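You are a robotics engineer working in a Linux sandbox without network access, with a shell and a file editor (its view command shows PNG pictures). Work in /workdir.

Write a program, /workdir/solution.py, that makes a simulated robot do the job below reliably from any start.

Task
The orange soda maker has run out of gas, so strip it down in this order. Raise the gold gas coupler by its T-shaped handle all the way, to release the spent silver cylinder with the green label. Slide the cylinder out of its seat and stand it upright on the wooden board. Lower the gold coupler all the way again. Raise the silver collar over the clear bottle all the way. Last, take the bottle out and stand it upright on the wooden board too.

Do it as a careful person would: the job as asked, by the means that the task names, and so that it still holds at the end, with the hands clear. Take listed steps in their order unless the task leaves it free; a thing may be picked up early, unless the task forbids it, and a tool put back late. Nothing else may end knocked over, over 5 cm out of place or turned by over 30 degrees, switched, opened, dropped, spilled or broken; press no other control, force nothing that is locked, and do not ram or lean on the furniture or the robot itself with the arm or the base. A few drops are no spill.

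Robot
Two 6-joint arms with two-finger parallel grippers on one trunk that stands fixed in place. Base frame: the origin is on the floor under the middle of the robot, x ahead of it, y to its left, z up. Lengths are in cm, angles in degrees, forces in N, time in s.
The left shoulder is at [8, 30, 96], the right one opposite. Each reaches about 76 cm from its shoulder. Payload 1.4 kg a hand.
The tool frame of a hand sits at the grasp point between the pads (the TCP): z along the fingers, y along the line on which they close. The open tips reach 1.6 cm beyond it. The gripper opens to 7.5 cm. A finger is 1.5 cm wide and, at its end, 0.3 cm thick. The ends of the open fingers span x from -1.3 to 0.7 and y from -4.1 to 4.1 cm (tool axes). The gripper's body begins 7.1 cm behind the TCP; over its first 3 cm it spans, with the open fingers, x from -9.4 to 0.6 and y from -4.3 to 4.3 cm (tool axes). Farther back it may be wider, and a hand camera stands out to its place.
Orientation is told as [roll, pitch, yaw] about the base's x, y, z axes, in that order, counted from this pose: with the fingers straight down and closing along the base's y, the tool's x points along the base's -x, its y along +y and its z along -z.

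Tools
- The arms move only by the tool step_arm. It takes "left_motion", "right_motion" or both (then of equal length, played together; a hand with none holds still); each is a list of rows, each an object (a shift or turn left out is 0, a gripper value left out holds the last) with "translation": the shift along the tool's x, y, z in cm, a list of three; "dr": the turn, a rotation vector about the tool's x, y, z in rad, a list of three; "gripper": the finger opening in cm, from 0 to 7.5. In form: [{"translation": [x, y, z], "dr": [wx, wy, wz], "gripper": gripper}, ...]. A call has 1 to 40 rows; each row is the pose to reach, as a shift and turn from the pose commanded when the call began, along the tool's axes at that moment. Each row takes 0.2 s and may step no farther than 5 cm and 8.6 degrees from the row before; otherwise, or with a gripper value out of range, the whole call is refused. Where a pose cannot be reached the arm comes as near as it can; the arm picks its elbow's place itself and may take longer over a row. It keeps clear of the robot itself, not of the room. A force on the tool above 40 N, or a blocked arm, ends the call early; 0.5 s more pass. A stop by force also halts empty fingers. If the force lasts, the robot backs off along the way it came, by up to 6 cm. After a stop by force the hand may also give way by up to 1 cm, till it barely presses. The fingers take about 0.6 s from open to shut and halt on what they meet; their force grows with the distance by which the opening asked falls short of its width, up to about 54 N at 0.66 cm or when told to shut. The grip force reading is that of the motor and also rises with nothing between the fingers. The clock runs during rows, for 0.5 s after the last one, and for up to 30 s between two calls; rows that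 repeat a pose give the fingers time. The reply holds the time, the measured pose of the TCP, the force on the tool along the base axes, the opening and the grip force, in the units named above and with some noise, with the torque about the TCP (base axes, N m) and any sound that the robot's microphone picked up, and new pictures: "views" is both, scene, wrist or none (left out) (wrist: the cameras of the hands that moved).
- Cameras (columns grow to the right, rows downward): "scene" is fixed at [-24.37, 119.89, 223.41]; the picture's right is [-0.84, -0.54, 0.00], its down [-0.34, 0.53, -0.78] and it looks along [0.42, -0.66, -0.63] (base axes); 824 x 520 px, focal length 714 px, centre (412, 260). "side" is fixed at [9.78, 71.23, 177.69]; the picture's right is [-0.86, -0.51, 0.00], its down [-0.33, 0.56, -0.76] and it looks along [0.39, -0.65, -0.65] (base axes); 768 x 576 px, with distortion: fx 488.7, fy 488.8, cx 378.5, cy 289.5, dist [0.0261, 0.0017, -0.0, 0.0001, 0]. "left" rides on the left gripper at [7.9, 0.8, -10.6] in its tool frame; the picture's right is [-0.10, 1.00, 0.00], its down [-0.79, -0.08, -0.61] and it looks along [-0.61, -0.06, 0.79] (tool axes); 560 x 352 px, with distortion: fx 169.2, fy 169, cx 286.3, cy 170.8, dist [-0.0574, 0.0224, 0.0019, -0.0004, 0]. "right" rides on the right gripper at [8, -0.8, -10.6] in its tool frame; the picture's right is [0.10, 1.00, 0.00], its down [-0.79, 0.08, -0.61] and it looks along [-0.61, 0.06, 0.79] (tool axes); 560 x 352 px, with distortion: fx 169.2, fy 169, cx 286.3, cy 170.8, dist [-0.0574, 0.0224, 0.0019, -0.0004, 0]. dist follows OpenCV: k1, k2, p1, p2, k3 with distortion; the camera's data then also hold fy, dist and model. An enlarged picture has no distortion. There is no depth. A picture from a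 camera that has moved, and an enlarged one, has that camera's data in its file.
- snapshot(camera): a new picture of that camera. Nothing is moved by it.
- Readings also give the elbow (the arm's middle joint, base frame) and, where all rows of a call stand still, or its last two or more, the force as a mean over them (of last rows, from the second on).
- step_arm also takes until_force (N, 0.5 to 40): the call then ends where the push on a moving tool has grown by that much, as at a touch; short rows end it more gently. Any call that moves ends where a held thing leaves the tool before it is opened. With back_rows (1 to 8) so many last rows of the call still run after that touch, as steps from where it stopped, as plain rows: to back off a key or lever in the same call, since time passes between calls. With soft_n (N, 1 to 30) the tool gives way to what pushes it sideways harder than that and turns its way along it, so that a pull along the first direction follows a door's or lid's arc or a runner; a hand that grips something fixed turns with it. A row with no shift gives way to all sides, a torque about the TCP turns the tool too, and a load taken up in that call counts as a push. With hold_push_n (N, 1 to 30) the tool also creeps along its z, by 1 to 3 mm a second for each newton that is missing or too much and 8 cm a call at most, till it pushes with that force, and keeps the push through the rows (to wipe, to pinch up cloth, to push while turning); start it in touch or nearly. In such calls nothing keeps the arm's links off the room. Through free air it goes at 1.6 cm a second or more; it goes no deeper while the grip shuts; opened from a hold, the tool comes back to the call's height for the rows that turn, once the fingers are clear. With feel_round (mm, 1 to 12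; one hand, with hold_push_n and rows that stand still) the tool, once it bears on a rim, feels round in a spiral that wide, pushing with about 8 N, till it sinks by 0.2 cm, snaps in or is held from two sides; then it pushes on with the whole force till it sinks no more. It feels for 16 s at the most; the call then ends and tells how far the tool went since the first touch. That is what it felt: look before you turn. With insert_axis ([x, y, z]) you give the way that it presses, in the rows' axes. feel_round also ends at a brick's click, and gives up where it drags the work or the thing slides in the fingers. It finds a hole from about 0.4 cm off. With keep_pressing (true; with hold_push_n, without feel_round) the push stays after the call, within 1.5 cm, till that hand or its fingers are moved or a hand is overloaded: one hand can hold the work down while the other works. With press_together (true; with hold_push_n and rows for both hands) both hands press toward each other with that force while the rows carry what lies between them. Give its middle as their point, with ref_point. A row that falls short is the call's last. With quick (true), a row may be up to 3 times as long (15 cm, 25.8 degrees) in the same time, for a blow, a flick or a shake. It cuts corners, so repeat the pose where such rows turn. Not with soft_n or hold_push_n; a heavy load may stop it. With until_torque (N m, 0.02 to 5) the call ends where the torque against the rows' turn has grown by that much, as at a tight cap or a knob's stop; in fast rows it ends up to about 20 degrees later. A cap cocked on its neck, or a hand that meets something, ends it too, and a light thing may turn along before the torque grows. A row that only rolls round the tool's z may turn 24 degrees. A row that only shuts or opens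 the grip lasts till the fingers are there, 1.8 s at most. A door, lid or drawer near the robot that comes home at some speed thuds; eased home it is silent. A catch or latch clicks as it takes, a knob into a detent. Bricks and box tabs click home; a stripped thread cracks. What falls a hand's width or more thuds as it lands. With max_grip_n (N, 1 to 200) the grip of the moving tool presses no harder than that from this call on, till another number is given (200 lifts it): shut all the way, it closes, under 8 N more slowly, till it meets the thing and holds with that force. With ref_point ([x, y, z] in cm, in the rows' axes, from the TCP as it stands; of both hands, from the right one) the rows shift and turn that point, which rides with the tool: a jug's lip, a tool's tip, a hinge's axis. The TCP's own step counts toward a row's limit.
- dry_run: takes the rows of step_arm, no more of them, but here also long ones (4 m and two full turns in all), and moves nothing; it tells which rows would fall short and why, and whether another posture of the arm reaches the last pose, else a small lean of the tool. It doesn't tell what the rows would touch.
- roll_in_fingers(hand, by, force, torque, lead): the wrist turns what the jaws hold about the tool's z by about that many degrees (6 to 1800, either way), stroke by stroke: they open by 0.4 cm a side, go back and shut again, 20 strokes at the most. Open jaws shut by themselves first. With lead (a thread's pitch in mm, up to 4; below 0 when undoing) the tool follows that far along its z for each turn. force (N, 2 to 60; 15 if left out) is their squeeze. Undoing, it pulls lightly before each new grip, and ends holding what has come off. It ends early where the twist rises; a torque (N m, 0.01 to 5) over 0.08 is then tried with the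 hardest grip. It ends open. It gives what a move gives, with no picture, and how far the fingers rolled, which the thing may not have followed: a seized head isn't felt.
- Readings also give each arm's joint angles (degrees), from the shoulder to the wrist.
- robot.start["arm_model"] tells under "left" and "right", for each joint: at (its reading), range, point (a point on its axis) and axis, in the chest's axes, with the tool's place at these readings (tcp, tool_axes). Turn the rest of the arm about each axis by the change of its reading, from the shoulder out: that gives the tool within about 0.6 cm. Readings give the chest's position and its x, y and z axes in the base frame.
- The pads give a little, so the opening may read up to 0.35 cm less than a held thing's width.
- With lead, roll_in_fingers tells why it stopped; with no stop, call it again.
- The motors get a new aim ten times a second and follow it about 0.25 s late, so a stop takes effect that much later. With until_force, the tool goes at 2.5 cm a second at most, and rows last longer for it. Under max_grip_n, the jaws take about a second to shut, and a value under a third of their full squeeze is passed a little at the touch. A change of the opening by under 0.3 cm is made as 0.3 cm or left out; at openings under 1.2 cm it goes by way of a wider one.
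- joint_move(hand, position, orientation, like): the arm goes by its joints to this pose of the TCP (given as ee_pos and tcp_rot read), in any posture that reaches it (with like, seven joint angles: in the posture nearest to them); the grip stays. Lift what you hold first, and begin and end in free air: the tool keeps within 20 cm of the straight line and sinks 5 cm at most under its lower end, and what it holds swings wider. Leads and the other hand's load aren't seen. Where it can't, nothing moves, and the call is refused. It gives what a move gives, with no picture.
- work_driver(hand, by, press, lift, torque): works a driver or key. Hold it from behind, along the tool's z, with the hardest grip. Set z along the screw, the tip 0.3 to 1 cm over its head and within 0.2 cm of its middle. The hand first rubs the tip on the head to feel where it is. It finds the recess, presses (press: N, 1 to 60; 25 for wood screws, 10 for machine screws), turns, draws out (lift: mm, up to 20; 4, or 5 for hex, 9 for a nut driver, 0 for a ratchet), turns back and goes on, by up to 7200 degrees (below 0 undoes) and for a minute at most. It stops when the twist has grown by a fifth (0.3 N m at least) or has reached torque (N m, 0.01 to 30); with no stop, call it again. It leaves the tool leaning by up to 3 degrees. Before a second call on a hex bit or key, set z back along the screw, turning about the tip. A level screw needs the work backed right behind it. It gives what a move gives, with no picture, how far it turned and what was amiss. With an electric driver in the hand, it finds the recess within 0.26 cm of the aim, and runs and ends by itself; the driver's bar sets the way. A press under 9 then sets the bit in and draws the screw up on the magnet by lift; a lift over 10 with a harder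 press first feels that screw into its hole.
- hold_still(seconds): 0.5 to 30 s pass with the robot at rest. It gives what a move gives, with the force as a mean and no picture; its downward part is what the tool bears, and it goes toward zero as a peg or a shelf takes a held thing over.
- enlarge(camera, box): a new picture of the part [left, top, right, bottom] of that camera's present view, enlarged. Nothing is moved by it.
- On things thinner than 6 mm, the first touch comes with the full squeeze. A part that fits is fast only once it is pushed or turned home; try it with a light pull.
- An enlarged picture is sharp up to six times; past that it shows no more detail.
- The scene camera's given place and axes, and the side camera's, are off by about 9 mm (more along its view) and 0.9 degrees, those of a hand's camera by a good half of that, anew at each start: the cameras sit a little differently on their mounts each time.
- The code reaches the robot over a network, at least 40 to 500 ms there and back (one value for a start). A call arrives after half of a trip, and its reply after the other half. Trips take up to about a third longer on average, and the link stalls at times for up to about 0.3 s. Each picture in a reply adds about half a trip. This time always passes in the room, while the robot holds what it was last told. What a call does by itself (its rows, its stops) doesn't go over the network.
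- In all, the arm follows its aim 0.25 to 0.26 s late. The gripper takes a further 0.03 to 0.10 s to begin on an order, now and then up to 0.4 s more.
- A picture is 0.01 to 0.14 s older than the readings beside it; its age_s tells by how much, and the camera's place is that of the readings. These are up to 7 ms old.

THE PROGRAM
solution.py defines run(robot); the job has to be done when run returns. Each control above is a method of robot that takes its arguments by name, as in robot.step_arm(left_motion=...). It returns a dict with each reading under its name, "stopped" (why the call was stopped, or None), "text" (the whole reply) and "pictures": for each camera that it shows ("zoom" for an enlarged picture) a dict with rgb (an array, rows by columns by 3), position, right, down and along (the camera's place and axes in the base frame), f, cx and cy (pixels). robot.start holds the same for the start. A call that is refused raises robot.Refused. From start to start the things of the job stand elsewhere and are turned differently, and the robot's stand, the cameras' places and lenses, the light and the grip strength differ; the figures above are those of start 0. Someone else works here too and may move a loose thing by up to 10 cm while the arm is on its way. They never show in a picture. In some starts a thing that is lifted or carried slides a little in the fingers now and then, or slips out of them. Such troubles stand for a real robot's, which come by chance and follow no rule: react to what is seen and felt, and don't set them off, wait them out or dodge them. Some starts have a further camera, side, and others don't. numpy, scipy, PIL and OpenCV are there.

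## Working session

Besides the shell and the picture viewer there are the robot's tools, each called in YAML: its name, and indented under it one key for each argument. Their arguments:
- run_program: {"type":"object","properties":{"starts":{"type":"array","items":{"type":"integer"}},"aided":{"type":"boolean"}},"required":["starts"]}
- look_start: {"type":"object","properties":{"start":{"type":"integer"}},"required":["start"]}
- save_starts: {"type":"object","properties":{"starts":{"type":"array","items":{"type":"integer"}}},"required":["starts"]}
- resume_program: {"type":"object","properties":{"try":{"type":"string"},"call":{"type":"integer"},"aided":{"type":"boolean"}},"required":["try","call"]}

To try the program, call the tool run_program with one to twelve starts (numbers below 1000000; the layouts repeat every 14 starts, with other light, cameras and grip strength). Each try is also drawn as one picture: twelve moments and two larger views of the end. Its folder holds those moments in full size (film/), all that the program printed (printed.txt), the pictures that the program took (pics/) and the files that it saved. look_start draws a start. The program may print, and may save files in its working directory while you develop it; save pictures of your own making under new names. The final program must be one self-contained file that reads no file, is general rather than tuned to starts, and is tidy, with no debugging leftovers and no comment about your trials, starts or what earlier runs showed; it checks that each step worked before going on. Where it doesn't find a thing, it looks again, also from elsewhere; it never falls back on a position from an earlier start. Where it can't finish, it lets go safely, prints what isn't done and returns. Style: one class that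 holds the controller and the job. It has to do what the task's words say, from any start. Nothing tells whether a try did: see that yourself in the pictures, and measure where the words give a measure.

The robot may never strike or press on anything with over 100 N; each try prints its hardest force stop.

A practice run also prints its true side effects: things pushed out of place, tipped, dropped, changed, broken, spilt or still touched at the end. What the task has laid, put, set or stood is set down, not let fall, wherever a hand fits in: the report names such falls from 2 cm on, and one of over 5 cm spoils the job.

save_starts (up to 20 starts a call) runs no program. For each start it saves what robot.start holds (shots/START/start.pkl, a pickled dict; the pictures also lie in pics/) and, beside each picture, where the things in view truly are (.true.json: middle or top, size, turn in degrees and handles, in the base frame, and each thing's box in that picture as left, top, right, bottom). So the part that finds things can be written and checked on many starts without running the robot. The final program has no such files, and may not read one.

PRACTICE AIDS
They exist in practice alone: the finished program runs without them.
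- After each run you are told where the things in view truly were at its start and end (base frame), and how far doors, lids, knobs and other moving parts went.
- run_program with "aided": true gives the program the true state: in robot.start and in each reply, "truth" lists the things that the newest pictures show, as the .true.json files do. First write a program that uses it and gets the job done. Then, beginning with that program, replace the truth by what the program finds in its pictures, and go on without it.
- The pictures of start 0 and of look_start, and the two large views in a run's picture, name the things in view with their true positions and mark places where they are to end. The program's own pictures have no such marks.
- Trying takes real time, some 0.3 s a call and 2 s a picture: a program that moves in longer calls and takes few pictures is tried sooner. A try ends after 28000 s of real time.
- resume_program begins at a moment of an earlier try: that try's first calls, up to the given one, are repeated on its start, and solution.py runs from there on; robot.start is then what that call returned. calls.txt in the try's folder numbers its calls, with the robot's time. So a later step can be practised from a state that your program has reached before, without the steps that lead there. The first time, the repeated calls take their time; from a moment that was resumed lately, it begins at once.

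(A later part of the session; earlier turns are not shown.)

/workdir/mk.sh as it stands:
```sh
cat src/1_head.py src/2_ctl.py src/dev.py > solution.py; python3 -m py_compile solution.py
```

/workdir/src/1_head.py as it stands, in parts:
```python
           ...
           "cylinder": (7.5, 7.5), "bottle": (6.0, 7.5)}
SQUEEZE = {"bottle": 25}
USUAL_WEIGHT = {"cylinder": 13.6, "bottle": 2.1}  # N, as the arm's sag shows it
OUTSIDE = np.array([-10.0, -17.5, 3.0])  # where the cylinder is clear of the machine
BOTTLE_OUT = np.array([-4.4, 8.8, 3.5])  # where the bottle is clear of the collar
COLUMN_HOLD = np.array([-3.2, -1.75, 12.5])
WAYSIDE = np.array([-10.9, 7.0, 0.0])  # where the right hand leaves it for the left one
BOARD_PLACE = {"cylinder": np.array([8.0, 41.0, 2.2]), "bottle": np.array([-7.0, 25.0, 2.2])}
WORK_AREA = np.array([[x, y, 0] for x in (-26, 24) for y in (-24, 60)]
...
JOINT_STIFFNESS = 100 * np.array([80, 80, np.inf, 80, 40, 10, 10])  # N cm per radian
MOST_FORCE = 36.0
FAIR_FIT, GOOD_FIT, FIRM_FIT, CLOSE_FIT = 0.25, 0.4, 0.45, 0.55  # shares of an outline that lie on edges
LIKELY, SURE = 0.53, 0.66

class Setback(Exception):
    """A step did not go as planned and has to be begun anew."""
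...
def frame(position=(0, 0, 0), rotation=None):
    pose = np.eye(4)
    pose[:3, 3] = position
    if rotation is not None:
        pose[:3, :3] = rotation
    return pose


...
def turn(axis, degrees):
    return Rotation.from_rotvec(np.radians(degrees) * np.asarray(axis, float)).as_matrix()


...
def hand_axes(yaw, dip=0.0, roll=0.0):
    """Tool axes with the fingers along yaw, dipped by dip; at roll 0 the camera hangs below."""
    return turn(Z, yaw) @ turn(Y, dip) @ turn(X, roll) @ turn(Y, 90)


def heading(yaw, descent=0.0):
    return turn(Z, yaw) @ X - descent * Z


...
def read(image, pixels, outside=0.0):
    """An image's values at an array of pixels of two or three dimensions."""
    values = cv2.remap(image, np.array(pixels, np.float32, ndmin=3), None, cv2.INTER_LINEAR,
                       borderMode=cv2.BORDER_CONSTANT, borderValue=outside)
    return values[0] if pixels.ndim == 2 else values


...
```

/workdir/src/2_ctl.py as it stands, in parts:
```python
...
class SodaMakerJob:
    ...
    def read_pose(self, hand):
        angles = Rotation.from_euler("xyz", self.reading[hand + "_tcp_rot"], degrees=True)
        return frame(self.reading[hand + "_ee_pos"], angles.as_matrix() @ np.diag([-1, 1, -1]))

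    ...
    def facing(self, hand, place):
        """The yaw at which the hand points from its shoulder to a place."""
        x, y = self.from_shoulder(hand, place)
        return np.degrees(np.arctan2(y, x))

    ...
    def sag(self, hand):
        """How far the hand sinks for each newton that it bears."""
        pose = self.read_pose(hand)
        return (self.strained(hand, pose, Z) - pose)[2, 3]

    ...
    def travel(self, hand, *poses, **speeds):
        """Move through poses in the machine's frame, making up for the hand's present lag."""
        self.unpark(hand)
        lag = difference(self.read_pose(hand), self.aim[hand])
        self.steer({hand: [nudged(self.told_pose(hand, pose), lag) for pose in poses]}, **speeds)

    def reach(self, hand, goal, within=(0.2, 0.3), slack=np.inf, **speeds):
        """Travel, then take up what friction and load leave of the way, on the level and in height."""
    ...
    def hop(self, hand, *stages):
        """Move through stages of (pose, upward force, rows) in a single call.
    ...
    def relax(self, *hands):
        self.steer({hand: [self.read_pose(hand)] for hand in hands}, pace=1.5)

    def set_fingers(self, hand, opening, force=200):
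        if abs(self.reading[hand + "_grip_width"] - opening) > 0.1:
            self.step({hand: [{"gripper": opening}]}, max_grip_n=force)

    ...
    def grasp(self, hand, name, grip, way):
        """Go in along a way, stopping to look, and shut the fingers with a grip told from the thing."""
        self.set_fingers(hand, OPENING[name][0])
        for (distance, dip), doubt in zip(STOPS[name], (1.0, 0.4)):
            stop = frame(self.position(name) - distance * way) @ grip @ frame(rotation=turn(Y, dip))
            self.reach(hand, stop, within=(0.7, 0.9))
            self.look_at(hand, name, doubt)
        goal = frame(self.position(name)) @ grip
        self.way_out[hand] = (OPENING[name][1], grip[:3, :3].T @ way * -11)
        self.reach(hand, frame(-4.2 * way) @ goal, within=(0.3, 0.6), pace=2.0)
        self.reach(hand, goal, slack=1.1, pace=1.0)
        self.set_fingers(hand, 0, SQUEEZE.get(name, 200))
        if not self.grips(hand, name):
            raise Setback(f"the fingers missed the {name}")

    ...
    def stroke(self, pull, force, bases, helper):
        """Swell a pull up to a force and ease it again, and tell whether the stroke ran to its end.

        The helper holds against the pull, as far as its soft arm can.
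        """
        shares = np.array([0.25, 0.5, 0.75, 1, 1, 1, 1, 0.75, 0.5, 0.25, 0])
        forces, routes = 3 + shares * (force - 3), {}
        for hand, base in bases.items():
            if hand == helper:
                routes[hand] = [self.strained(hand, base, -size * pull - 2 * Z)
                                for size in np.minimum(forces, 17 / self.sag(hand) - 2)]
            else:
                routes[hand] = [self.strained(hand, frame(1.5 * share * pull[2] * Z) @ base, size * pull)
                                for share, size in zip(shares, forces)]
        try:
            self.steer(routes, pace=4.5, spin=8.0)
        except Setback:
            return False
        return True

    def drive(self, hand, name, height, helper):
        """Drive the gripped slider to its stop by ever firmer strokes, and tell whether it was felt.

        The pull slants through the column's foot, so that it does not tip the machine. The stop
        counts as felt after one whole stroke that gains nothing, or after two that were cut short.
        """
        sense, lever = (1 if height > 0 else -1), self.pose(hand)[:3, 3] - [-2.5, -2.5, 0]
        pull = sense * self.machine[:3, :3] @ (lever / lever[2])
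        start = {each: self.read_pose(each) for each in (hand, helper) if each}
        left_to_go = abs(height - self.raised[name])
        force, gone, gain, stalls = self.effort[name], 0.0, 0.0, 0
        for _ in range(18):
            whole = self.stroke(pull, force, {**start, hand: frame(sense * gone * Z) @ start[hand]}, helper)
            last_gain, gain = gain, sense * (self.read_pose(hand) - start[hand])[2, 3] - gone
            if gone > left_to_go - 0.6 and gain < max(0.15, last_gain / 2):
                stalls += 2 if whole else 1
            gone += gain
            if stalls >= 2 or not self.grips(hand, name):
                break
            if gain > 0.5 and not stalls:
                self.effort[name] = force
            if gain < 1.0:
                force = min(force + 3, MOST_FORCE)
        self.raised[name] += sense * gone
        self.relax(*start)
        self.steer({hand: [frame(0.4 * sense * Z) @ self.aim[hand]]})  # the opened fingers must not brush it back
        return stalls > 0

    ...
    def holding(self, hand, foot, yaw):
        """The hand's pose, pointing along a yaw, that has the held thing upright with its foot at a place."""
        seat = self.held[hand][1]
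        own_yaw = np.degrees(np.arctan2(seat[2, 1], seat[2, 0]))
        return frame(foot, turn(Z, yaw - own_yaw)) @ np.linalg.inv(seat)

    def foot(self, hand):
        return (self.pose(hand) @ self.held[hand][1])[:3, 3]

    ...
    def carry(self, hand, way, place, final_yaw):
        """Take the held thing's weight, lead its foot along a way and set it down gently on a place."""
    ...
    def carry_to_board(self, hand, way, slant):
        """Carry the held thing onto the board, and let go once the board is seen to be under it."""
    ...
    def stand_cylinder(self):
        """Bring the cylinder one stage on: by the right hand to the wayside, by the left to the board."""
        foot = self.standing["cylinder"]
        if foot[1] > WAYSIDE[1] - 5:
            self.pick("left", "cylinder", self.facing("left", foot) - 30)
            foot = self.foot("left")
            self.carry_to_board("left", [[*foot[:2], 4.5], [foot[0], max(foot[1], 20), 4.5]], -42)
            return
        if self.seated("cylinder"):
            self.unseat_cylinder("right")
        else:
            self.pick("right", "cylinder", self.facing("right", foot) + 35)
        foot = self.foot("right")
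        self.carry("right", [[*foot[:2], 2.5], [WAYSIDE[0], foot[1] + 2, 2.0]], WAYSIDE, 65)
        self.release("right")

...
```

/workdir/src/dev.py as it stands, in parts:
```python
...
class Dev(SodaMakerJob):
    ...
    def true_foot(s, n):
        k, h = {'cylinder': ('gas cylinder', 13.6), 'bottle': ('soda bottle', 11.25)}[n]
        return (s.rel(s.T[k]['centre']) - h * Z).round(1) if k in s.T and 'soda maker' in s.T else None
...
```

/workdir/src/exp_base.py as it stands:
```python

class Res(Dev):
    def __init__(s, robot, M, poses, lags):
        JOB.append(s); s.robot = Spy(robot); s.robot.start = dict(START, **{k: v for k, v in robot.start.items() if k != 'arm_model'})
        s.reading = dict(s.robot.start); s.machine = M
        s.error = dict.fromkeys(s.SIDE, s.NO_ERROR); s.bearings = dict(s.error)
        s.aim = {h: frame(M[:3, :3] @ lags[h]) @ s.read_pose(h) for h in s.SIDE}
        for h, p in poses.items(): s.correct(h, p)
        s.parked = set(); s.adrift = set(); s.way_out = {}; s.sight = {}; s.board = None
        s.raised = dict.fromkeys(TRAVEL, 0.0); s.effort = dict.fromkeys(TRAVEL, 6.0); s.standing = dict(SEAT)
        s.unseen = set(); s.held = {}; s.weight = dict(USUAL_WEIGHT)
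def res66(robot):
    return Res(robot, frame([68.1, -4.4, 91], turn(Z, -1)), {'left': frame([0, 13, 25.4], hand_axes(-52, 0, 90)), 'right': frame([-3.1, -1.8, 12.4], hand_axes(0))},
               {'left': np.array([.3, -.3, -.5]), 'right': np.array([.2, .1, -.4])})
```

```bash
cd /workdir && cat > src/exp2.py <<'EOF'
def run(robot):
    s = Res(robot, frame([62.7, -14.9, 91], turn(Z, -8)), {'left': frame([-14.3, 8.3, 14.7], hand_axes(-60, -1))}, {'left': np.array([.2, -.3, -.3]), 'right': np.zeros(3)})
    s.weight['cylinder'] = 13.0; hand = 'left'
    s.step({hand: [{}]}, views='wrist')
    plain = Res.step
    for k, (slant, at) in enumerate([(0, 9), (0, 10), (0, 11), (0, 12), (-30, 9), (-30, 10), (-30, 11), (-30, 12)]):
        true = s.true_foot('cylinder') + [-.2, 0, 0]; yaw = s.facing(hand, true) + slant
        if k: s.reach(hand, frame(true + 14.4 * Z - 8 * heading(yaw), hand_axes(yaw)))
        s.reach(hand, frame(true + 14.4 * Z, hand_axes(yaw)), pace=1.0, spin=4)
        s.step({hand: [{'gripper': 4.6}]}, max_grip_n=200)
        pose = s.pose(hand); s.held[hand] = ('cylinder', np.linalg.inv(pose) @ frame(np.r_[pose[:2, 3], 0]))
        home = np.array([-11.3, 6, 0])
        s.hop(hand, (s.holding(hand, s.foot(hand), yaw), 9, 3), (s.holding(hand, home, yaw), 9, 6), (s.holding(hand, home, yaw), -1, 4)); s.relax(hand)
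        before = s.true_foot('cylinder'); foot = s.foot(hand)
        def step(self, rows, **o):
            rows = {hand: [dict(r, gripper=5.95) if i + 1 >= at else r for i, r in enumerate(rows[hand][:at + 3])]}
            r = plain(self, rows, **o); last = rows[hand][-1]
            self.aim[hand] = self.read_pose(hand) if r['stopped'] else self.aim[hand] @ frame(last['translation'], Rotation.from_rotvec(last['dr']).as_matrix())
            raise Setback(r['stopped'] or '')
        Res.step = step
        try: s.carry(hand, [[*foot[:2], 4.5], [foot[0], 20, 4.5]], np.array([-1.9, 39.6, 2.2]), -39.0)
        except Setback as e: pass
        Res.step = plain
        at_ = s.pose(hand)[:3, 3].round(1)
        s.set_fingers(hand, 7.5); s.travel(hand, s.pose(hand) @ frame([0, 0, -11])); s.step({hand: [{}] * 8}, views='wrist')
        print(slant, at, 'hand', at_, 'before', before, 'moved', s.true_foot('cylinder') - before, 't', s.T['gas cylinder']['tilt'])
        if s.T['gas cylinder']['tilt'] > 10: break
EOF
cat src/1_head.py src/2_ctl.py src/dev.py start36.py src/exp_base.py src/exp2.py > solution.py && python3 -c "import solution"
```

```text
(no output)
```

resume_program:
  try: "040_start36"
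  call: 113
  aided: true

```text
start 36: the program ran to its end; ended at 315 s after 30 calls; force stops 0; side effects: soda gas tipped; soda gas on the floor; picture: runs/045_start36/film.png
truly, at the start (base frame, cm): gas coupler middle [60.7, -22.5, 121.3], slid to -0.0 (shut 0.0, open 5.2); gas cylinder middle [63.0, -22.5, 106.2], turned 180.0 degrees; wooden board middle [60.6, 20.7, 92.1], turned -90.0 degrees; soda maker collar middle [63.0, -6.6, 116.6], slid to 4.5 (shut 0.0, open 4.5); soda bottle middle [63.0, -7.8, 103.8], turned 180.0 degrees; milk jug middle [65.3, 47.1, 96.0], turned -80.0 degrees; dish cloth middle [58.2, -58.2, 91.1], its own corners [[48.8, -48.4, 91.1], [48.3, -67.1, 91.1], [67.1, -67.7, 91.1], [67.6, -49.1, 91.1]], 100% lying open; cutlery drawer middle [70.7, 18.0, 77.1], slid to 0.0 (shut 0.0, open 41.0); soda maker middle [63.0, -14.0, 109.5], turned 180.0 degrees; candle drawer middle [70.4, -47.0, 76.9], slid to 0.0 (shut 0.0, open 41.0); ice drawer middle [73.0, -48.0, 95.5], slid to 0.0 (shut 0.0, open 14.0); ice button middle [67.5, -42.0, 113.0], slid to -0.0 (shut 0.0, open 0.2); wrapping drawer middle [70.7, 18.0, 61.2], slid to 0.0 (shut 0.0, open 41.0)
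truly, at the end (base frame, cm): gas coupler middle [59.2, -23.0, 126.4], slid to 5.2 (shut 0.0, open 5.2); gas cylinder middle [41.6, 11.6, 2.9], turned -116.0 degrees; wooden board middle [60.6, 20.7, 92.1], turned -90.0 degrees; soda maker collar middle [63.8, -7.5, 116.6], slid to 4.5 (shut 0.0, open 4.5); soda bottle middle [63.6, -8.7, 103.8], turned 172.0 degrees; fizz button middle [63.5, -9.9, 128.3], slid to -0.0 (shut 0.0, open 0.2); soda maker middle [62.7, -14.9, 109.5], turned 172.0 degrees; old filter cartridge middle [83.0, -13.0, 116.9], turned -90.0 degrees
truly, parts that move: gas coupler slides from 0 (shut) to 52 (open) mm: -0 at the start, -0 to 52 on the way, 52 at the end; soda maker collar slides from 0 (shut) to 45 (open) mm: 45 at the start, 45 to 45 on the way, 45 at the end; cutlery drawer slides from 0 (shut) to 410 (open) mm: 0 at the start, 0 to 0 on the way, 0 at the end; candle drawer slides from 0 (shut) to 410 (open) mm: 0 at the start, 0 to 0 on the way, 0 at the end; ice drawer slides from 0 (shut) to 140 (open) mm: 0 at the start, 0 to 0 on the way, 0 at the end; ice button slides from 0 (shut) to 2 (open) mm: -0 at the start, -0 to -0 on the way, -0 at the end; wrapping drawer slides from 0 (shut) to 410 (open) mm: 0 at the start, 0 to 0 on the way, 0 at the end; fizz button slides from 0 (shut) to 2 (open) mm: -0 at the start, -0 to -0 on the way, -0 at the end
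0 9 hand [-12.9  12.4  29.3] before [-11.5   6.5   0.2] moved [-2.7  2.2 -0.2] t 0
0 10 hand [-12.8   7.3  28.5] before [-11.3   6.5   0.1] moved [-1.1  1.1 -0.1] t 0
0 11 hand [-13.   16.3  29. ] before [-11.4   6.4   0.2] moved [ -13.2   16.9 -101.9] t 90
```

```bash
cd /workdir && python3 - <<'EOF'
def sub(path, pairs):
    s=open(path).read()
    for a,b in pairs:
        assert s.count(a)==1,(a,s.count(a))
        s=s.replace(a,b)
    open(path,'w').write(s)
sub('src/1_head.py',[
('''SQUEEZE = {"bottle": 25}
''','''SQUEEZE = {"bottle": 25}
SHUT = {"cylinder": 4.6}  # the full squeeze, yet too wide to catch its valve should it slip
'''),
('''WAYSIDE = np.array([-10.9, 7.0, 0.0])  # where the right hand leaves it for the left one
''','''WAYSIDE = np.array([-10.9, 7.0, 0.0])  # where the right hand leaves the cylinder for the left one
'''),
('''MOST_FORCE = 36.0
''','''MOST_FORCE = 36.0
MOST_STRAIN = 24.0  # how far a steadying hand's aim may lie below it
'''),
])
sub('src/2_ctl.py',[
('''        self.set_fingers(hand, 0, SQUEEZE.get(name, 200))
''','''        self.set_fingers(hand, SHUT.get(name, 0), SQUEEZE.get(name, 200))
'''),
('''17 / self.sag(hand) - 2)]''','''MOST_STRAIN / self.sag(hand) - 2)]'''),
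('''or after two that were cut short.''','''or after three that were cut short.'''),
('''        for _ in range(18):
            whole''','''        for _ in range(24):
            whole'''),
('''                stalls += 2 if whole else 1
''','''                stalls += 3 if whole else 1
'''),
('''            if stalls >= 2 or not''','''            if stalls >= 3 or not'''),
('''            foot = self.foot("left")
            self.carry_to_board("left", [[*foot[:2], 4.5], [foot[0], max(foot[1], 20), 4.5]], -42)
''','''            x, y = np.maximum(self.foot("left")[:2], [WAYSIDE[0] + 0.4, -np.inf])  # away from the worktop's edge
            self.carry_to_board("left", [[x, y, 4.5], [x, max(y, 20), 4.5]], -42)
'''),
])
EOF
sh mk.sh && python3 -c "import solution"
```

```text
(no output)
```

run_program:
  starts: [36,66,53,57,44,49,56,32,31,40]
  aided: true

```text
start 36: the program ran to its end; ended at 488 s after 212 calls; force stops 5, the hardest at 40 N; side effects: none; picture: runs/046_start36/film.png
truly, at the start (base frame, cm): gas coupler middle [60.7, -22.5, 121.3], slid to -0.0 (shut 0.0, open 5.2); gas cylinder middle [63.0, -22.5, 106.2], turned 180.0 degrees; wooden board middle [60.6, 20.7, 92.1], turned -90.0 degrees; soda maker collar middle [63.0, -6.6, 116.6], slid to 4.5 (shut 0.0, open 4.5); soda bottle middle [63.0, -7.8, 103.8], turned 180.0 degrees; milk jug middle [65.3, 47.1, 96.0], turned -80.0 degrees; dish cloth middle [58.2, -58.2, 91.1], its own corners [[48.8, -48.4, 91.1], [48.3, -67.1, 91.1], [67.1, -67.7, 91.1], [67.6, -49.1, 91.1]], 100% lying open; cutlery drawer middle [70.7, 18.0, 77.1], slid to 0.0 (shut 0.0, open 41.0); soda maker middle [63.0, -14.0, 109.5], turned 180.0 degrees; candle drawer middle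 [70.4, -47.0, 76.9], slid to 0.0 (shut 0.0, open 41.0); ice drawer middle [73.0, -48.0, 95.5], slid to 0.0 (shut 0.0, open 14.0); ice button middle [67.5, -42.0, 113.0], slid to -0.0 (shut 0.0, open 0.2); wrapping drawer middle [70.7, 18.0, 61.2], slid to 0.0 (shut 0.0, open 41.0)
truly, at the end (base frame, cm): gas coupler middle [58.9, -21.0, 121.3], slid to -0.0 (shut 0.0, open 5.2); gas cylinder middle [65.7, 22.7, 106.8], turned -171.0 degrees; wooden board middle [60.6, 20.7, 92.1], turned -90.0 degrees; soda maker collar middle [63.0, -5.4, 121.0], slid to 0.08 (shut 0.0, open 4.5); soda bottle middle [56.5, 11.2, 104.4], turned 169.0 degrees
truly, parts that move: gas coupler slides from 0 (shut) to 52 (open) mm: -0 at the start, -0 to 52 on the way, -0 at the end; soda maker collar slides from 0 (shut) to 45 (open) mm: 45 at the start, -0 to 45 on the way, 0.8 at the end; cutlery drawer slides from 0 (shut) to 410 (open) mm: 0 at the start, 0 to 0 on the way, 0 at the end; candle drawer slides from 0 (shut) to 410 (open) mm: 0 at the start, 0 to 0 on the way, 0 at the end; ice drawer slides from 0 (shut) to 140 (open) mm: 0 at the start, 0 to 0 on the way, 0 at the end; ice button slides from 0 (shut) to 2 (open) mm: -0 at the start, -0 to -0 on the way, -0 at the end; wrapping drawer slides from 0 (shut) to 410 (open) mm: 0 at the start, 0 to 0 on the way, 0 at the end; fizz button slides from 0 (shut) to 2 (open) mm: -0 at the start, -0 to -0 on the way, -0 at the end
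The soda maker is stripped down.

start 66: the program ran to its end; ended at 402 s after 210 calls; force stops 0; side effects: none; picture: runs/046_start66/film.png
truly, at the start (base frame, cm): gas coupler middle [65.7, -12.5, 121.3], slid to -0.0 (shut 0.0, open 5.2); gas cylinder middle [68.0, -12.5, 106.2], turned 180.0 degrees; wooden board middle [64.1, 28.2, 92.1], turned -88.0 degrees; soda maker collar middle [68.0, 3.4, 116.6], slid to 4.5 (shut 0.0, open 4.5); soda bottle middle [68.0, 2.2, 103.8], turned 180.0 degrees; dish cloth middle [63.2, -48.2, 91.1], its own corners [[53.8, -38.4, 91.1], [53.3, -57.1, 91.1], [72.1, -57.7, 91.1], [72.6, -39.1, 91.1]], 100% lying open; cutlery drawer middle [75.7, 28.0, 77.1], slid to 0.0 (shut 0.0, open 41.0); candle drawer middle [75.4, -37.0, 76.9], slid to 0.0 (shut 0.0, open 41.0); ice drawer middle [78.0, -38.0, 95.5], slid to 0.0 (shut 0.0, open 14.0); ice button middle [72.5, -32.0, 113.0], slid to -0.0 (shut 0.0, open 0.2); milk jug middle [70.3, 57.1, 96.0], turned -80.0 degrees; soda maker middle [68.0, -4.0, 109.5], turned 180.0 degrees
truly, at the end (base frame, cm): gas coupler middle [66.7, -11.4, 121.3], slid to -0.0 (shut 0.0, open 5.2); gas cylinder middle [68.9, 35.5, 106.8], turned -156.0 degrees; wooden board middle [64.1, 28.6, 92.1], turned -88.0 degrees; soda maker collar middle [68.1, 4.6, 121.1], slid to 0.01 (shut 0.0, open 4.5); soda bottle middle [59.7, 21.7, 104.4], turned -178.0 degrees
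truly, parts that move: gas coupler slides from 0 (shut) to 52 (open) mm: -0 at the start, -0 to 52 on the way, -0 at the end; soda maker collar slides from 0 (shut) to 45 (open) mm: 45 at the start, -0 to 45 on the way, 0.1 at the end; cutlery drawer slides from 0 (shut) to 410 (open) mm: 0 at the start, 0 to 0 on the way, 0 at the end; candle drawer slides from 0 (shut) to 410 (open) mm: 0 at the start, 0 to 0 on the way, 0 at the end; ice drawer slides from 0 (shut) to 140 (open) mm: 0 at the start, 0 to 0 on the way, 0 at the end; ice button slides from 0 (shut) to 2 (open) mm: -0 at the start, -0 to -0 on the way, -0 at the end; fizz button slides from 0 (shut) to 2 (open) mm: -0 at the start, -0 to -0 on the way, -0 at the end; froth button slides from 0 (shut) to 2 (open) mm: -0 at the start, -0 to -0 on the way, -0 at the end
The soda maker is stripped down.

start 53: the program ran to its end; ended at 488 s after 243 calls; force stops 0; side effects: none; picture: runs/046_start53/film.png
truly, at the start (base frame, cm): gas coupler middle [60.7, -12.5, 121.3], slid to -0.0 (shut 0.0, open 5.2); gas cylinder middle [63.0, -12.5, 106.2], turned 180.0 degrees; wooden board middle [64.9, 28.8, 92.1], turned 94.0 degrees; soda maker collar middle [63.0, 3.4, 116.6], slid to 4.5 (shut 0.0, open 4.5); soda bottle middle [63.0, 2.2, 103.8], turned 180.0 degrees; dish cloth middle [58.2, -48.2, 91.1], its own corners [[48.8, -38.4, 91.1], [48.3, -57.1, 91.1], [67.1, -57.7, 91.1], [67.6, -39.1, 91.1]], 100% lying open; cutlery drawer middle [70.7, 28.0, 77.1], slid to 0.0 (shut 0.0, open 41.0); candle drawer middle [70.4, -37.0, 76.9], slid to 0.0 (shut 0.0, open 41.0); ice drawer middle [73.0, -38.0, 95.5], slid to 0.0 (shut 0.0, open 14.0); ice button middle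 [67.5, -32.0, 113.0], slid to -0.0 (shut 0.0, open 0.2); milk jug middle [65.3, 57.1, 96.0], turned -80.0 degrees; soda maker middle [63.0, -4.0, 109.5], turned 180.0 degrees; wrapping drawer middle [70.7, 28.0, 61.2], slid to 0.0 (shut 0.0, open 41.0); ice maker middle [84.0, -38.0, 104.5], turned -90.0 degrees
truly, at the end (base frame, cm): gas coupler middle [61.2, -10.7, 121.3], slid to -0.0 (shut 0.0, open 5.2); gas cylinder middle [67.1, 34.7, 106.8], turned -152.0 degrees; wooden board middle [64.9, 29.1, 92.1], turned 94.0 degrees; soda maker collar middle [62.8, 5.3, 121.1], slid to 0.01 (shut 0.0, open 4.5); soda bottle middle [58.6, 22.1, 104.4], turned -177.0 degrees
truly, parts that move: gas coupler slides from 0 (shut) to 52 (open) mm: -0 at the start, -0 to 52 on the way, -0 at the end; soda maker collar slides from 0 (shut) to 45 (open) mm: 45 at the start, -0 to 45 on the way, 0.1 at the end; cutlery drawer slides from 0 (shut) to 410 (open) mm: 0 at the start, 0 to 0 on the way, 0 at the end; candle drawer slides from 0 (shut) to 410 (open) mm: 0 at the start, 0 to 0 on the way, 0 at the end; ice drawer slides from 0 (shut) to 140 (open) mm: 0 at the start, 0 to 0 on the way, 0 at the end; ice button slides from 0 (shut) to 2 (open) mm: -0 at the start, -0 to -0 on the way, -0 at the end; wrapping drawer slides from 0 (shut) to 410 (open) mm: 0 at the start, 0 to 0 on the way, 0 at the end; fizz button slides from 0 (shut) to 2 (open) mm: -0 at the start, -0 to -0 on the way, -0 at the end
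Setback: stopped in row 13 (left hand): the held thing left the tool; the commanded pose is now the measured one
Setback: stopped in row 11 (left hand): the held thing left the tool; the commanded pose is now the measured one
The soda maker is stripped down.

start 57: the program ran to its end; ended at 408 s after 208 calls; force stops 2, the hardest at 40 N; side effects: none; picture: runs/046_start57/film.png
truly, at the start (base frame, cm): gas coupler middle [55.7, -17.5, 121.3], slid to -0.0 (shut 0.0, open 5.2); gas cylinder middle [58.0, -17.5, 106.2], turned 180.0 degrees; wooden board middle [56.6, 26.9, 92.1], turned 179.0 degrees; soda maker collar middle [58.0, -1.6, 116.6], slid to 4.5 (shut 0.0, open 4.5); soda bottle middle [58.0, -2.8, 103.8], turned 180.0 degrees; dish cloth middle [53.2, -53.2, 91.1], its own corners [[43.8, -43.4, 91.1], [43.3, -62.1, 91.1], [62.1, -62.7, 91.1], [62.6, -44.1, 91.1]], 100% lying open; cutlery drawer middle [65.7, 23.0, 77.1], slid to 0.0 (shut 0.0, open 41.0); candle drawer middle [65.4, -42.0, 76.9], slid to 0.0 (shut 0.0, open 41.0); ice drawer middle [68.0, -43.0, 95.5], slid to 0.0 (shut 0.0, open 14.0); soda maker middle [58.0, -9.0, 109.5], turned 180.0 degrees; ice button middle [62.5, -37.0, 113.0], slid to -0.0 (shut 0.0, open 0.2); milk jug middle [60.3, 52.1, 96.0], turned -80.0 degrees; wrapping drawer middle [65.7, 23.0, 61.2], slid to 0.0 (shut 0.0, open 41.0)
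truly, at the end (base frame, cm): gas coupler middle [56.3, -17.5, 121.3], slid to -0.0 (shut 0.0, open 5.2); gas cylinder middle [67.1, 29.5, 106.8], turned -150.0 degrees; wooden board middle [56.6, 26.9, 92.1], turned 179.0 degrees; soda maker collar middle [58.5, -1.6, 121.1], slid to 0.01 (shut 0.0, open 4.5); soda bottle middle [51.7, 20.5, 104.4], turned 178.0 degrees; dish cloth middle [53.2, -53.2, 91.1], its own corners [[43.8, -43.4, 91.1], [43.3, -62.1, 91.1], [62.1, -62.7, 91.1], [62.6, -44.1, 91.1]], 100% lying open
truly, parts that move: gas coupler slides from 0 (shut) to 52 (open) mm: -0 at the start, -0 to 52 on the way, -0 at the end; soda maker collar slides from 0 (shut) to 45 (open) mm: 45 at the start, -0 to 45 on the way, 0.1 at the end; cutlery drawer slides from 0 (shut) to 410 (open) mm: 0 at the start, 0 to 0 on the way, 0 at the end; candle drawer slides from 0 (shut) to 410 (open) mm: 0 at the start, 0 to 0 on the way, 0 at the end; ice drawer slides from 0 (shut) to 140 (open) mm: 0 at the start, 0 to 0 on the way, 0 at the end; ice button slides from 0 (shut) to 2 (open) mm: -0 at the start, -0 to -0 on the way, -0 at the end; wrapping drawer slides from 0 (shut) to 410 (open) mm: 0 at the start, 0 to 0 on the way, 0 at the end; fizz button slides from 0 (shut) to 2 (open) mm: -0 at the start, -0 to -0 on the way, -0 at the end
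The soda maker is stripped down.

start 44: the program ran to its end; ended at 373 s after 198 calls; force stops 0; side effects: none; picture: runs/046_start44/film.png
truly, at the start (base frame, cm): gas coupler middle [60.7, -17.5, 121.3], slid to -0.0 (shut 0.0, open 5.2); gas cylinder middle [63.0, -17.5, 106.2], turned 180.0 degrees; wooden board middle [63.0, 23.4, 92.1], turned 2.0 degrees; soda maker collar middle [63.0, -1.6, 116.6], slid to 4.5 (shut 0.0, open 4.5); soda bottle middle [63.0, -2.8, 103.8], turned 180.0 degrees; dish cloth middle [58.2, -53.2, 91.1], its own corners [[48.8, -43.4, 91.1], [48.3, -62.1, 91.1], [67.1, -62.7, 91.1], [67.6, -44.1, 91.1]], 100% lying open; candle drawer middle [70.4, -42.0, 76.9], slid to 0.0 (shut 0.0, open 41.0); ice drawer middle [73.0, -43.0, 95.5], slid to 0.0 (shut 0.0, open 14.0); ice button middle [67.5, -37.0, 113.0], slid to -0.0 (shut 0.0, open 0.2); soda maker middle [63.0, -9.0, 109.5], turned 180.0 degrees; cutlery drawer middle [70.7, 23.0, 77.1], slid to 0.0 (shut 0.0, open 41.0); milk jug middle [65.3, 52.1, 96.0], turned -80.0 degrees
truly, at the end (base frame, cm): gas coupler middle [59.8, -17.9, 121.3], slid to -0.0 (shut 0.0, open 5.2); gas cylinder middle [67.4, 28.7, 106.8], turned -156.0 degrees; wooden board middle [63.0, 23.4, 92.1], turned 1.0 degrees; soda maker collar middle [62.7, -2.1, 121.1], slid to 0.01 (shut 0.0, open 4.5); soda bottle middle [56.5, 17.2, 104.4], turned 176.0 degrees
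truly, parts that move: gas coupler slides from 0 (shut) to 52 (open) mm: -0 at the start, -0 to 52 on the way, -0 at the end; soda maker collar slides from 0 (shut) to 45 (open) mm: 45 at the start, -0 to 45 on the way, 0.1 at the end; candle drawer slides from 0 (shut) to 410 (open) mm: 0 at the start, 0 to 0 on the way, 0 at the end; ice drawer slides from 0 (shut) to 140 (open) mm: 0 at the start, 0 to 0 on the way, 0 at the end; ice button slides from 0 (shut) to 2 (open) mm: -0 at the start, -0 to -0 on the way, -0 at the end; cutlery drawer slides from 0 (shut) to 410 (open) mm: 0 at the start, 0 to 0 on the way, 0 at the end; fizz button slides from 0 (shut) to 2 (open) mm: -0 at the start, -0 to -0 on the way, -0 at the end; froth button slides from 0 (shut) to 2 (open) mm: -0 at the start, -0 to -0 on the way, -0 at the end
The soda maker is stripped down.

start 49: the program ran to its end; ended at 424 s after 221 calls; force stops 0; side effects: none; picture: runs/046_start49/film.png
truly, at the start (base frame, cm): gas coupler middle [60.7, -17.5, 121.3], slid to -0.0 (shut 0.0, open 5.2); gas cylinder middle [63.0, -17.5, 106.2], turned 180.0 degrees; wooden board middle [62.2, 28.1, 92.1], turned 179.0 degrees; soda maker collar middle [63.0, -1.6, 116.6], slid to 4.5 (shut 0.0, open 4.5); soda bottle middle [63.0, -2.8, 103.8], turned 180.0 degrees; dish cloth middle [58.2, -53.2, 91.1], its own corners [[48.8, -43.4, 91.1], [48.3, -62.1, 91.1], [67.1, -62.7, 91.1], [67.6, -44.1, 91.1]], 100% lying open; candle drawer middle [70.4, -42.0, 76.9], slid to 0.0 (shut 0.0, open 41.0); ice drawer middle [73.0, -43.0, 95.5], slid to 0.0 (shut 0.0, open 14.0); ice button middle [67.5, -37.0, 113.0], slid to -0.0 (shut 0.0, open 0.2); soda maker middle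 [63.0, -9.0, 109.5], turned 180.0 degrees; milk jug middle [65.3, 52.1, 96.0], turned -80.0 degrees; cutlery drawer middle [70.7, 23.0, 77.1], slid to 0.0 (shut 0.0, open 41.0)
truly, at the end (base frame, cm): gas coupler middle [59.6, -17.6, 121.3], slid to -0.0 (shut 0.0, open 5.2); gas cylinder middle [67.8, 29.2, 106.8], turned -146.0 degrees; wooden board middle [62.2, 28.1, 92.1], turned 179.0 degrees; soda maker collar middle [62.6, -1.8, 121.1], slid to 0.01 (shut 0.0, open 4.5); soda bottle middle [54.1, 22.4, 104.4], turned 180.0 degrees
truly, parts that move: gas coupler slides from 0 (shut) to 52 (open) mm: -0 at the start, -0 to 52 on the way, -0 at the end; soda maker collar slides from 0 (shut) to 45 (open) mm: 45 at the start, -0 to 45 on the way, 0.1 at the end; candle drawer slides from 0 (shut) to 410 (open) mm: 0 at the start, 0 to 0 on the way, 0 at the end; ice drawer slides from 0 (shut) to 140 (open) mm: 0 at the start, 0 to 0 on the way, 0 at the end; ice button slides from 0 (shut) to 2 (open) mm: -0 at the start, -0 to -0 on the way, -0 at the end; cutlery drawer slides from 0 (shut) to 410 (open) mm: 0 at the start, 0 to 0 on the way, 0 at the end; fizz button slides from 0 (shut) to 2 (open) mm: -0 at the start, -0 to -0 on the way, -0 at the end; froth button slides from 0 (shut) to 2 (open) mm: -0 at the start, -0 to -0 on the way, -0 at the end
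Setback: stopped in row 10 (left hand): the held thing left the tool; the commanded pose is now the measured one
The soda maker is stripped down.

start 56: the program ran to its end; ended at 419 s after 206 calls; force stops 2, the hardest at 40 N; side effects: none; picture: runs/046_start56/film.png
truly, at the start (base frame, cm): gas coupler middle [60.7, -12.5, 121.3], slid to -0.0 (shut 0.0, open 5.2); gas cylinder middle [63.0, -12.5, 106.2], turned 180.0 degrees; wooden board middle [61.5, 29.6, 92.1], turned 94.0 degrees; soda maker collar middle [63.0, 3.4, 116.6], slid to 4.5 (shut 0.0, open 4.5); soda bottle middle [63.0, 2.2, 103.8], turned 180.0 degrees; dish cloth middle [58.2, -48.2, 91.1], its own corners [[48.8, -38.4, 91.1], [48.3, -57.1, 91.1], [67.1, -57.7, 91.1], [67.6, -39.1, 91.1]], 100% lying open; cutlery drawer middle [70.7, 28.0, 77.1], slid to 0.0 (shut 0.0, open 41.0); candle drawer middle [70.4, -37.0, 76.9], slid to 0.0 (shut 0.0, open 41.0); ice drawer middle [73.0, -38.0, 95.5], slid to 0.0 (shut 0.0, open 14.0); ice button middle [67.5, -32.0, 113.0], slid to -0.0 (shut 0.0, open 0.2); milk jug middle [65.3, 57.1, 96.0], turned -80.0 degrees; soda maker middle [63.0, -4.0, 109.5], turned 180.0 degrees; wrapping drawer middle [70.7, 28.0, 61.2], slid to 0.0 (shut 0.0, open 41.0); ice maker middle [84.0, -38.0, 104.5], turned -90.0 degrees
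truly, at the end (base frame, cm): gas coupler middle [59.8, -13.4, 121.3], slid to -0.0 (shut 0.0, open 5.2); gas cylinder middle [68.1, 33.4, 106.8], turned -171.0 degrees; wooden board middle [61.5, 29.6, 92.1], turned 94.0 degrees; soda maker collar middle [63.7, 2.3, 121.1], slid to 0.01 (shut 0.0, open 4.5); soda bottle middle [58.5, 20.3, 104.4], turned -178.0 degrees
truly, parts that move: gas coupler slides from 0 (shut) to 52 (open) mm: -0 at the start, -0 to 52 on the way, -0 at the end; soda maker collar slides from 0 (shut) to 45 (open) mm: 45 at the start, 0 to 45 on the way, 0.1 at the end; cutlery drawer slides from 0 (shut) to 410 (open) mm: 0 at the start, 0 to 0 on the way, 0 at the end; candle drawer slides from 0 (shut) to 410 (open) mm: 0 at the start, 0 to 0 on the way, 0 at the end; ice drawer slides from 0 (shut) to 140 (open) mm: 0 at the start, 0 to 0 on the way, 0 at the end; ice button slides from 0 (shut) to 2 (open) mm: -0 at the start, -0 to -0 on the way, -0 at the end; wrapping drawer slides from 0 (shut) to 410 (open) mm: 0 at the start, 0 to 0 on the way, 0 at the end; fizz button slides from 0 (shut) to 2 (open) mm: -0 at the start, -0 to -0 on the way, -0 at the end
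The soda maker is stripped down.

start 32: the program ran to its end; ended at 379 s after 201 calls; force stops 0; side effects: none; picture: runs/046_start32/film.png
truly, at the start (base frame, cm): gas coupler middle [65.7, -12.5, 121.3], slid to -0.0 (shut 0.0, open 5.2); gas cylinder middle [68.0, -12.5, 106.2], turned 180.0 degrees; wooden board middle [67.7, 29.8, 92.1], turned 179.0 degrees; soda maker collar middle [68.0, 3.4, 116.6], slid to 4.5 (shut 0.0, open 4.5); soda bottle middle [68.0, 2.2, 103.8], turned 180.0 degrees; dish cloth middle [63.2, -48.2, 91.1], its own corners [[53.8, -38.4, 91.1], [53.3, -57.1, 91.1], [72.1, -57.7, 91.1], [72.6, -39.1, 91.1]], 100% lying open; cutlery drawer middle [75.7, 28.0, 77.1], slid to 0.0 (shut 0.0, open 41.0); candle drawer middle [75.4, -37.0, 76.9], slid to 0.0 (shut 0.0, open 41.0); ice drawer middle [78.0, -38.0, 95.5], slid to 0.0 (shut 0.0, open 14.0); ice button middle [72.5, -32.0, 113.0], slid to -0.0 (shut 0.0, open 0.2); milk jug middle [70.3, 57.1, 96.0], turned -80.0 degrees; soda maker middle [68.0, -4.0, 109.5], turned 180.0 degrees
truly, at the end (base frame, cm): gas coupler middle [66.5, -11.0, 121.3], slid to -0.0 (shut 0.0, open 5.2); gas cylinder middle [68.2, 35.5, 106.8], turned -154.0 degrees; wooden board middle [67.7, 29.8, 92.1], turned 179.0 degrees; soda maker collar middle [67.5, 5.1, 121.1], slid to 0.01 (shut 0.0, open 4.5); soda bottle middle [58.6, 24.0, 104.4], turned -177.0 degrees
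truly, parts that move: gas coupler slides from 0 (shut) to 52 (open) mm: -0 at the start, -0 to 52 on the way, -0 at the end; soda maker collar slides from 0 (shut) to 45 (open) mm: 45 at the start, -0 to 45 on the way, 0.1 at the end; cutlery drawer slides from 0 (shut) to 410 (open) mm: 0 at the start, 0 to 0 on the way, 0 at the end; candle drawer slides from 0 (shut) to 410 (open) mm: 0 at the start, 0 to 0 on the way, 0 at the end; ice drawer slides from 0 (shut) to 140 (open) mm: 0 at the start, 0 to 0 on the way, 0 at the end; ice button slides from 0 (shut) to 2 (open) mm: -0 at the start, -0 to -0 on the way, -0 at the end; fizz button slides from 0 (shut) to 2 (open) mm: -0 at the start, -0 to -0 on the way, -0 at the end; froth button slides from 0 (shut) to 2 (open) mm: -0 at the start, -0 to -0 on the way, -0 at the end
The soda maker is stripped down.

start 31: the program ran to its end; ended at 389 s after 203 calls; force stops 0; side effects: none; picture: runs/046_start31/film.png
truly, at the start (base frame, cm): gas coupler middle [60.7, -17.5, 121.3], slid to -0.0 (shut 0.0, open 5.2); gas cylinder middle [63.0, -17.5, 106.2], turned 180.0 degrees; wooden board middle [62.1, 24.8, 92.1], turned -180.0 degrees; soda maker collar middle [63.0, -1.6, 116.6], slid to 4.5 (shut 0.0, open 4.5); soda bottle middle [63.0, -2.8, 103.8], turned 180.0 degrees; dish cloth middle [58.2, -53.2, 91.1], its own corners [[48.8, -43.4, 91.1], [48.3, -62.1, 91.1], [67.1, -62.7, 91.1], [67.6, -44.1, 91.1]], 100% lying open; candle drawer middle [70.4, -42.0, 76.9], slid to 0.0 (shut 0.0, open 41.0); ice drawer middle [73.0, -43.0, 95.5], slid to 0.0 (shut 0.0, open 14.0); ice button middle [67.5, -37.0, 113.0], slid to -0.0 (shut 0.0, open 0.2); soda maker middle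 [63.0, -9.0, 109.5], turned 180.0 degrees; cutlery drawer middle [70.7, 23.0, 77.1], slid to 0.0 (shut 0.0, open 41.0); milk jug middle [65.3, 52.1, 96.0], turned -80.0 degrees
truly, at the end (base frame, cm): gas coupler middle [61.6, -16.1, 121.3], slid to -0.0 (shut 0.0, open 5.2); gas cylinder middle [66.8, 30.6, 106.8], turned -151.0 degrees; wooden board middle [62.1, 24.8, 92.1], turned -180.0 degrees; soda maker collar middle [63.1, -0.1, 121.1], slid to 0.01 (shut 0.0, open 4.5); soda bottle middle [54.6, 19.2, 104.4], turned 179.0 degrees
truly, parts that move: gas coupler slides from 0 (shut) to 52 (open) mm: -0 at the start, -0 to 52 on the way, -0 at the end; soda maker collar slides from 0 (shut) to 45 (open) mm: 45 at the start, -0 to 45 on the way, 0.1 at the end; candle drawer slides from 0 (shut) to 410 (open) mm: 0 at the start, 0 to 0 on the way, 0 at the end; ice drawer slides from 0 (shut) to 140 (open) mm: 0 at the start, 0 to 0 on the way, 0 at the end; ice button slides from 0 (shut) to 2 (open) mm: -0 at the start, -0 to -0 on the way, -0 at the end; cutlery drawer slides from 0 (shut) to 410 (open) mm: 0 at the start, 0 to 0 on the way, 0 at the end; fizz button slides from 0 (shut) to 2 (open) mm: -0 at the start, -0 to -0 on the way, -0 at the end; froth button slides from 0 (shut) to 2 (open) mm: -0 at the start, -0 to -0 on the way, -0 at the end
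The soda maker is stripped down.

start 40: the program ran to its end; ended at 383 s after 204 calls; force stops 1, the hardest at 40 N; side effects: none; picture: runs/046_start40/film.png
truly, at the start (base frame, cm): gas coupler middle [60.7, -17.5, 121.3], slid to -0.0 (shut 0.0, open 5.2); gas cylinder middle [63.0, -17.5, 106.2], turned 180.0 degrees; wooden board middle [61.4, 26.2, 92.1], turned 90.0 degrees; soda maker collar middle [63.0, -1.6, 116.6], slid to 4.5 (shut 0.0, open 4.5); soda bottle middle [63.0, -2.8, 103.8], turned 180.0 degrees; dish cloth middle [58.2, -53.2, 91.1], its own corners [[48.8, -43.4, 91.1], [48.3, -62.1, 91.1], [67.1, -62.7, 91.1], [67.6, -44.1, 91.1]], 100% lying open; cutlery drawer middle [70.7, 23.0, 77.1], slid to 0.0 (shut 0.0, open 41.0); candle drawer middle [70.4, -42.0, 76.9], slid to 0.0 (shut 0.0, open 41.0); milk jug middle [65.3, 52.1, 96.0], turned -80.0 degrees; ice drawer middle [73.0, -43.0, 95.5], slid to 0.0 (shut 0.0, open 14.0); ice button middle [67.5, -37.0, 113.0], slid to -0.0 (shut 0.0, open 0.2); soda maker middle [63.0, -9.0, 109.5], turned 180.0 degrees; wrapping drawer middle [70.7, 23.0, 61.2], slid to 0.0 (shut 0.0, open 41.0)
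truly, at the end (base frame, cm): gas coupler middle [60.1, -18.2, 121.3], slid to -0.0 (shut 0.0, open 5.2); gas cylinder middle [66.2, 29.4, 106.8], turned -155.0 degrees; wooden board middle [61.4, 26.2, 92.1], turned 89.0 degrees; soda maker collar middle [63.1, -2.4, 121.1], slid to 0.01 (shut 0.0, open 4.5); soda bottle middle [56.6, 15.2, 104.4], turned 170.0 degrees
truly, parts that move: gas coupler slides from 0 (shut) to 52 (open) mm: -0 at the start, -0 to 52 on the way, -0 at the end; soda maker collar slides from 0 (shut) to 45 (open) mm: 45 at the start, -0 to 45 on the way, 0.1 at the end; cutlery drawer slides from 0 (shut) to 410 (open) mm: 0 at the start, 0 to 0 on the way, 0 at the end; candle drawer slides from 0 (shut) to 410 (open) mm: 0 at the start, 0 to 0 on the way, 0 at the end; ice drawer slides from 0 (shut) to 140 (open) mm: 0 at the start, 0 to 0 on the way, 0 at the end; ice button slides from 0 (shut) to 2 (open) mm: -0 at the start, -0 to -0 on the way, -0 at the end; wrapping drawer slides from 0 (shut) to 410 (open) mm: 0 at the start, 0 to 0 on the way, 0 at the end; fizz button slides from 0 (shut) to 2 (open) mm: -0 at the start, -0 to -0 on the way, -0 at the end
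The soda maker is stripped down.
```

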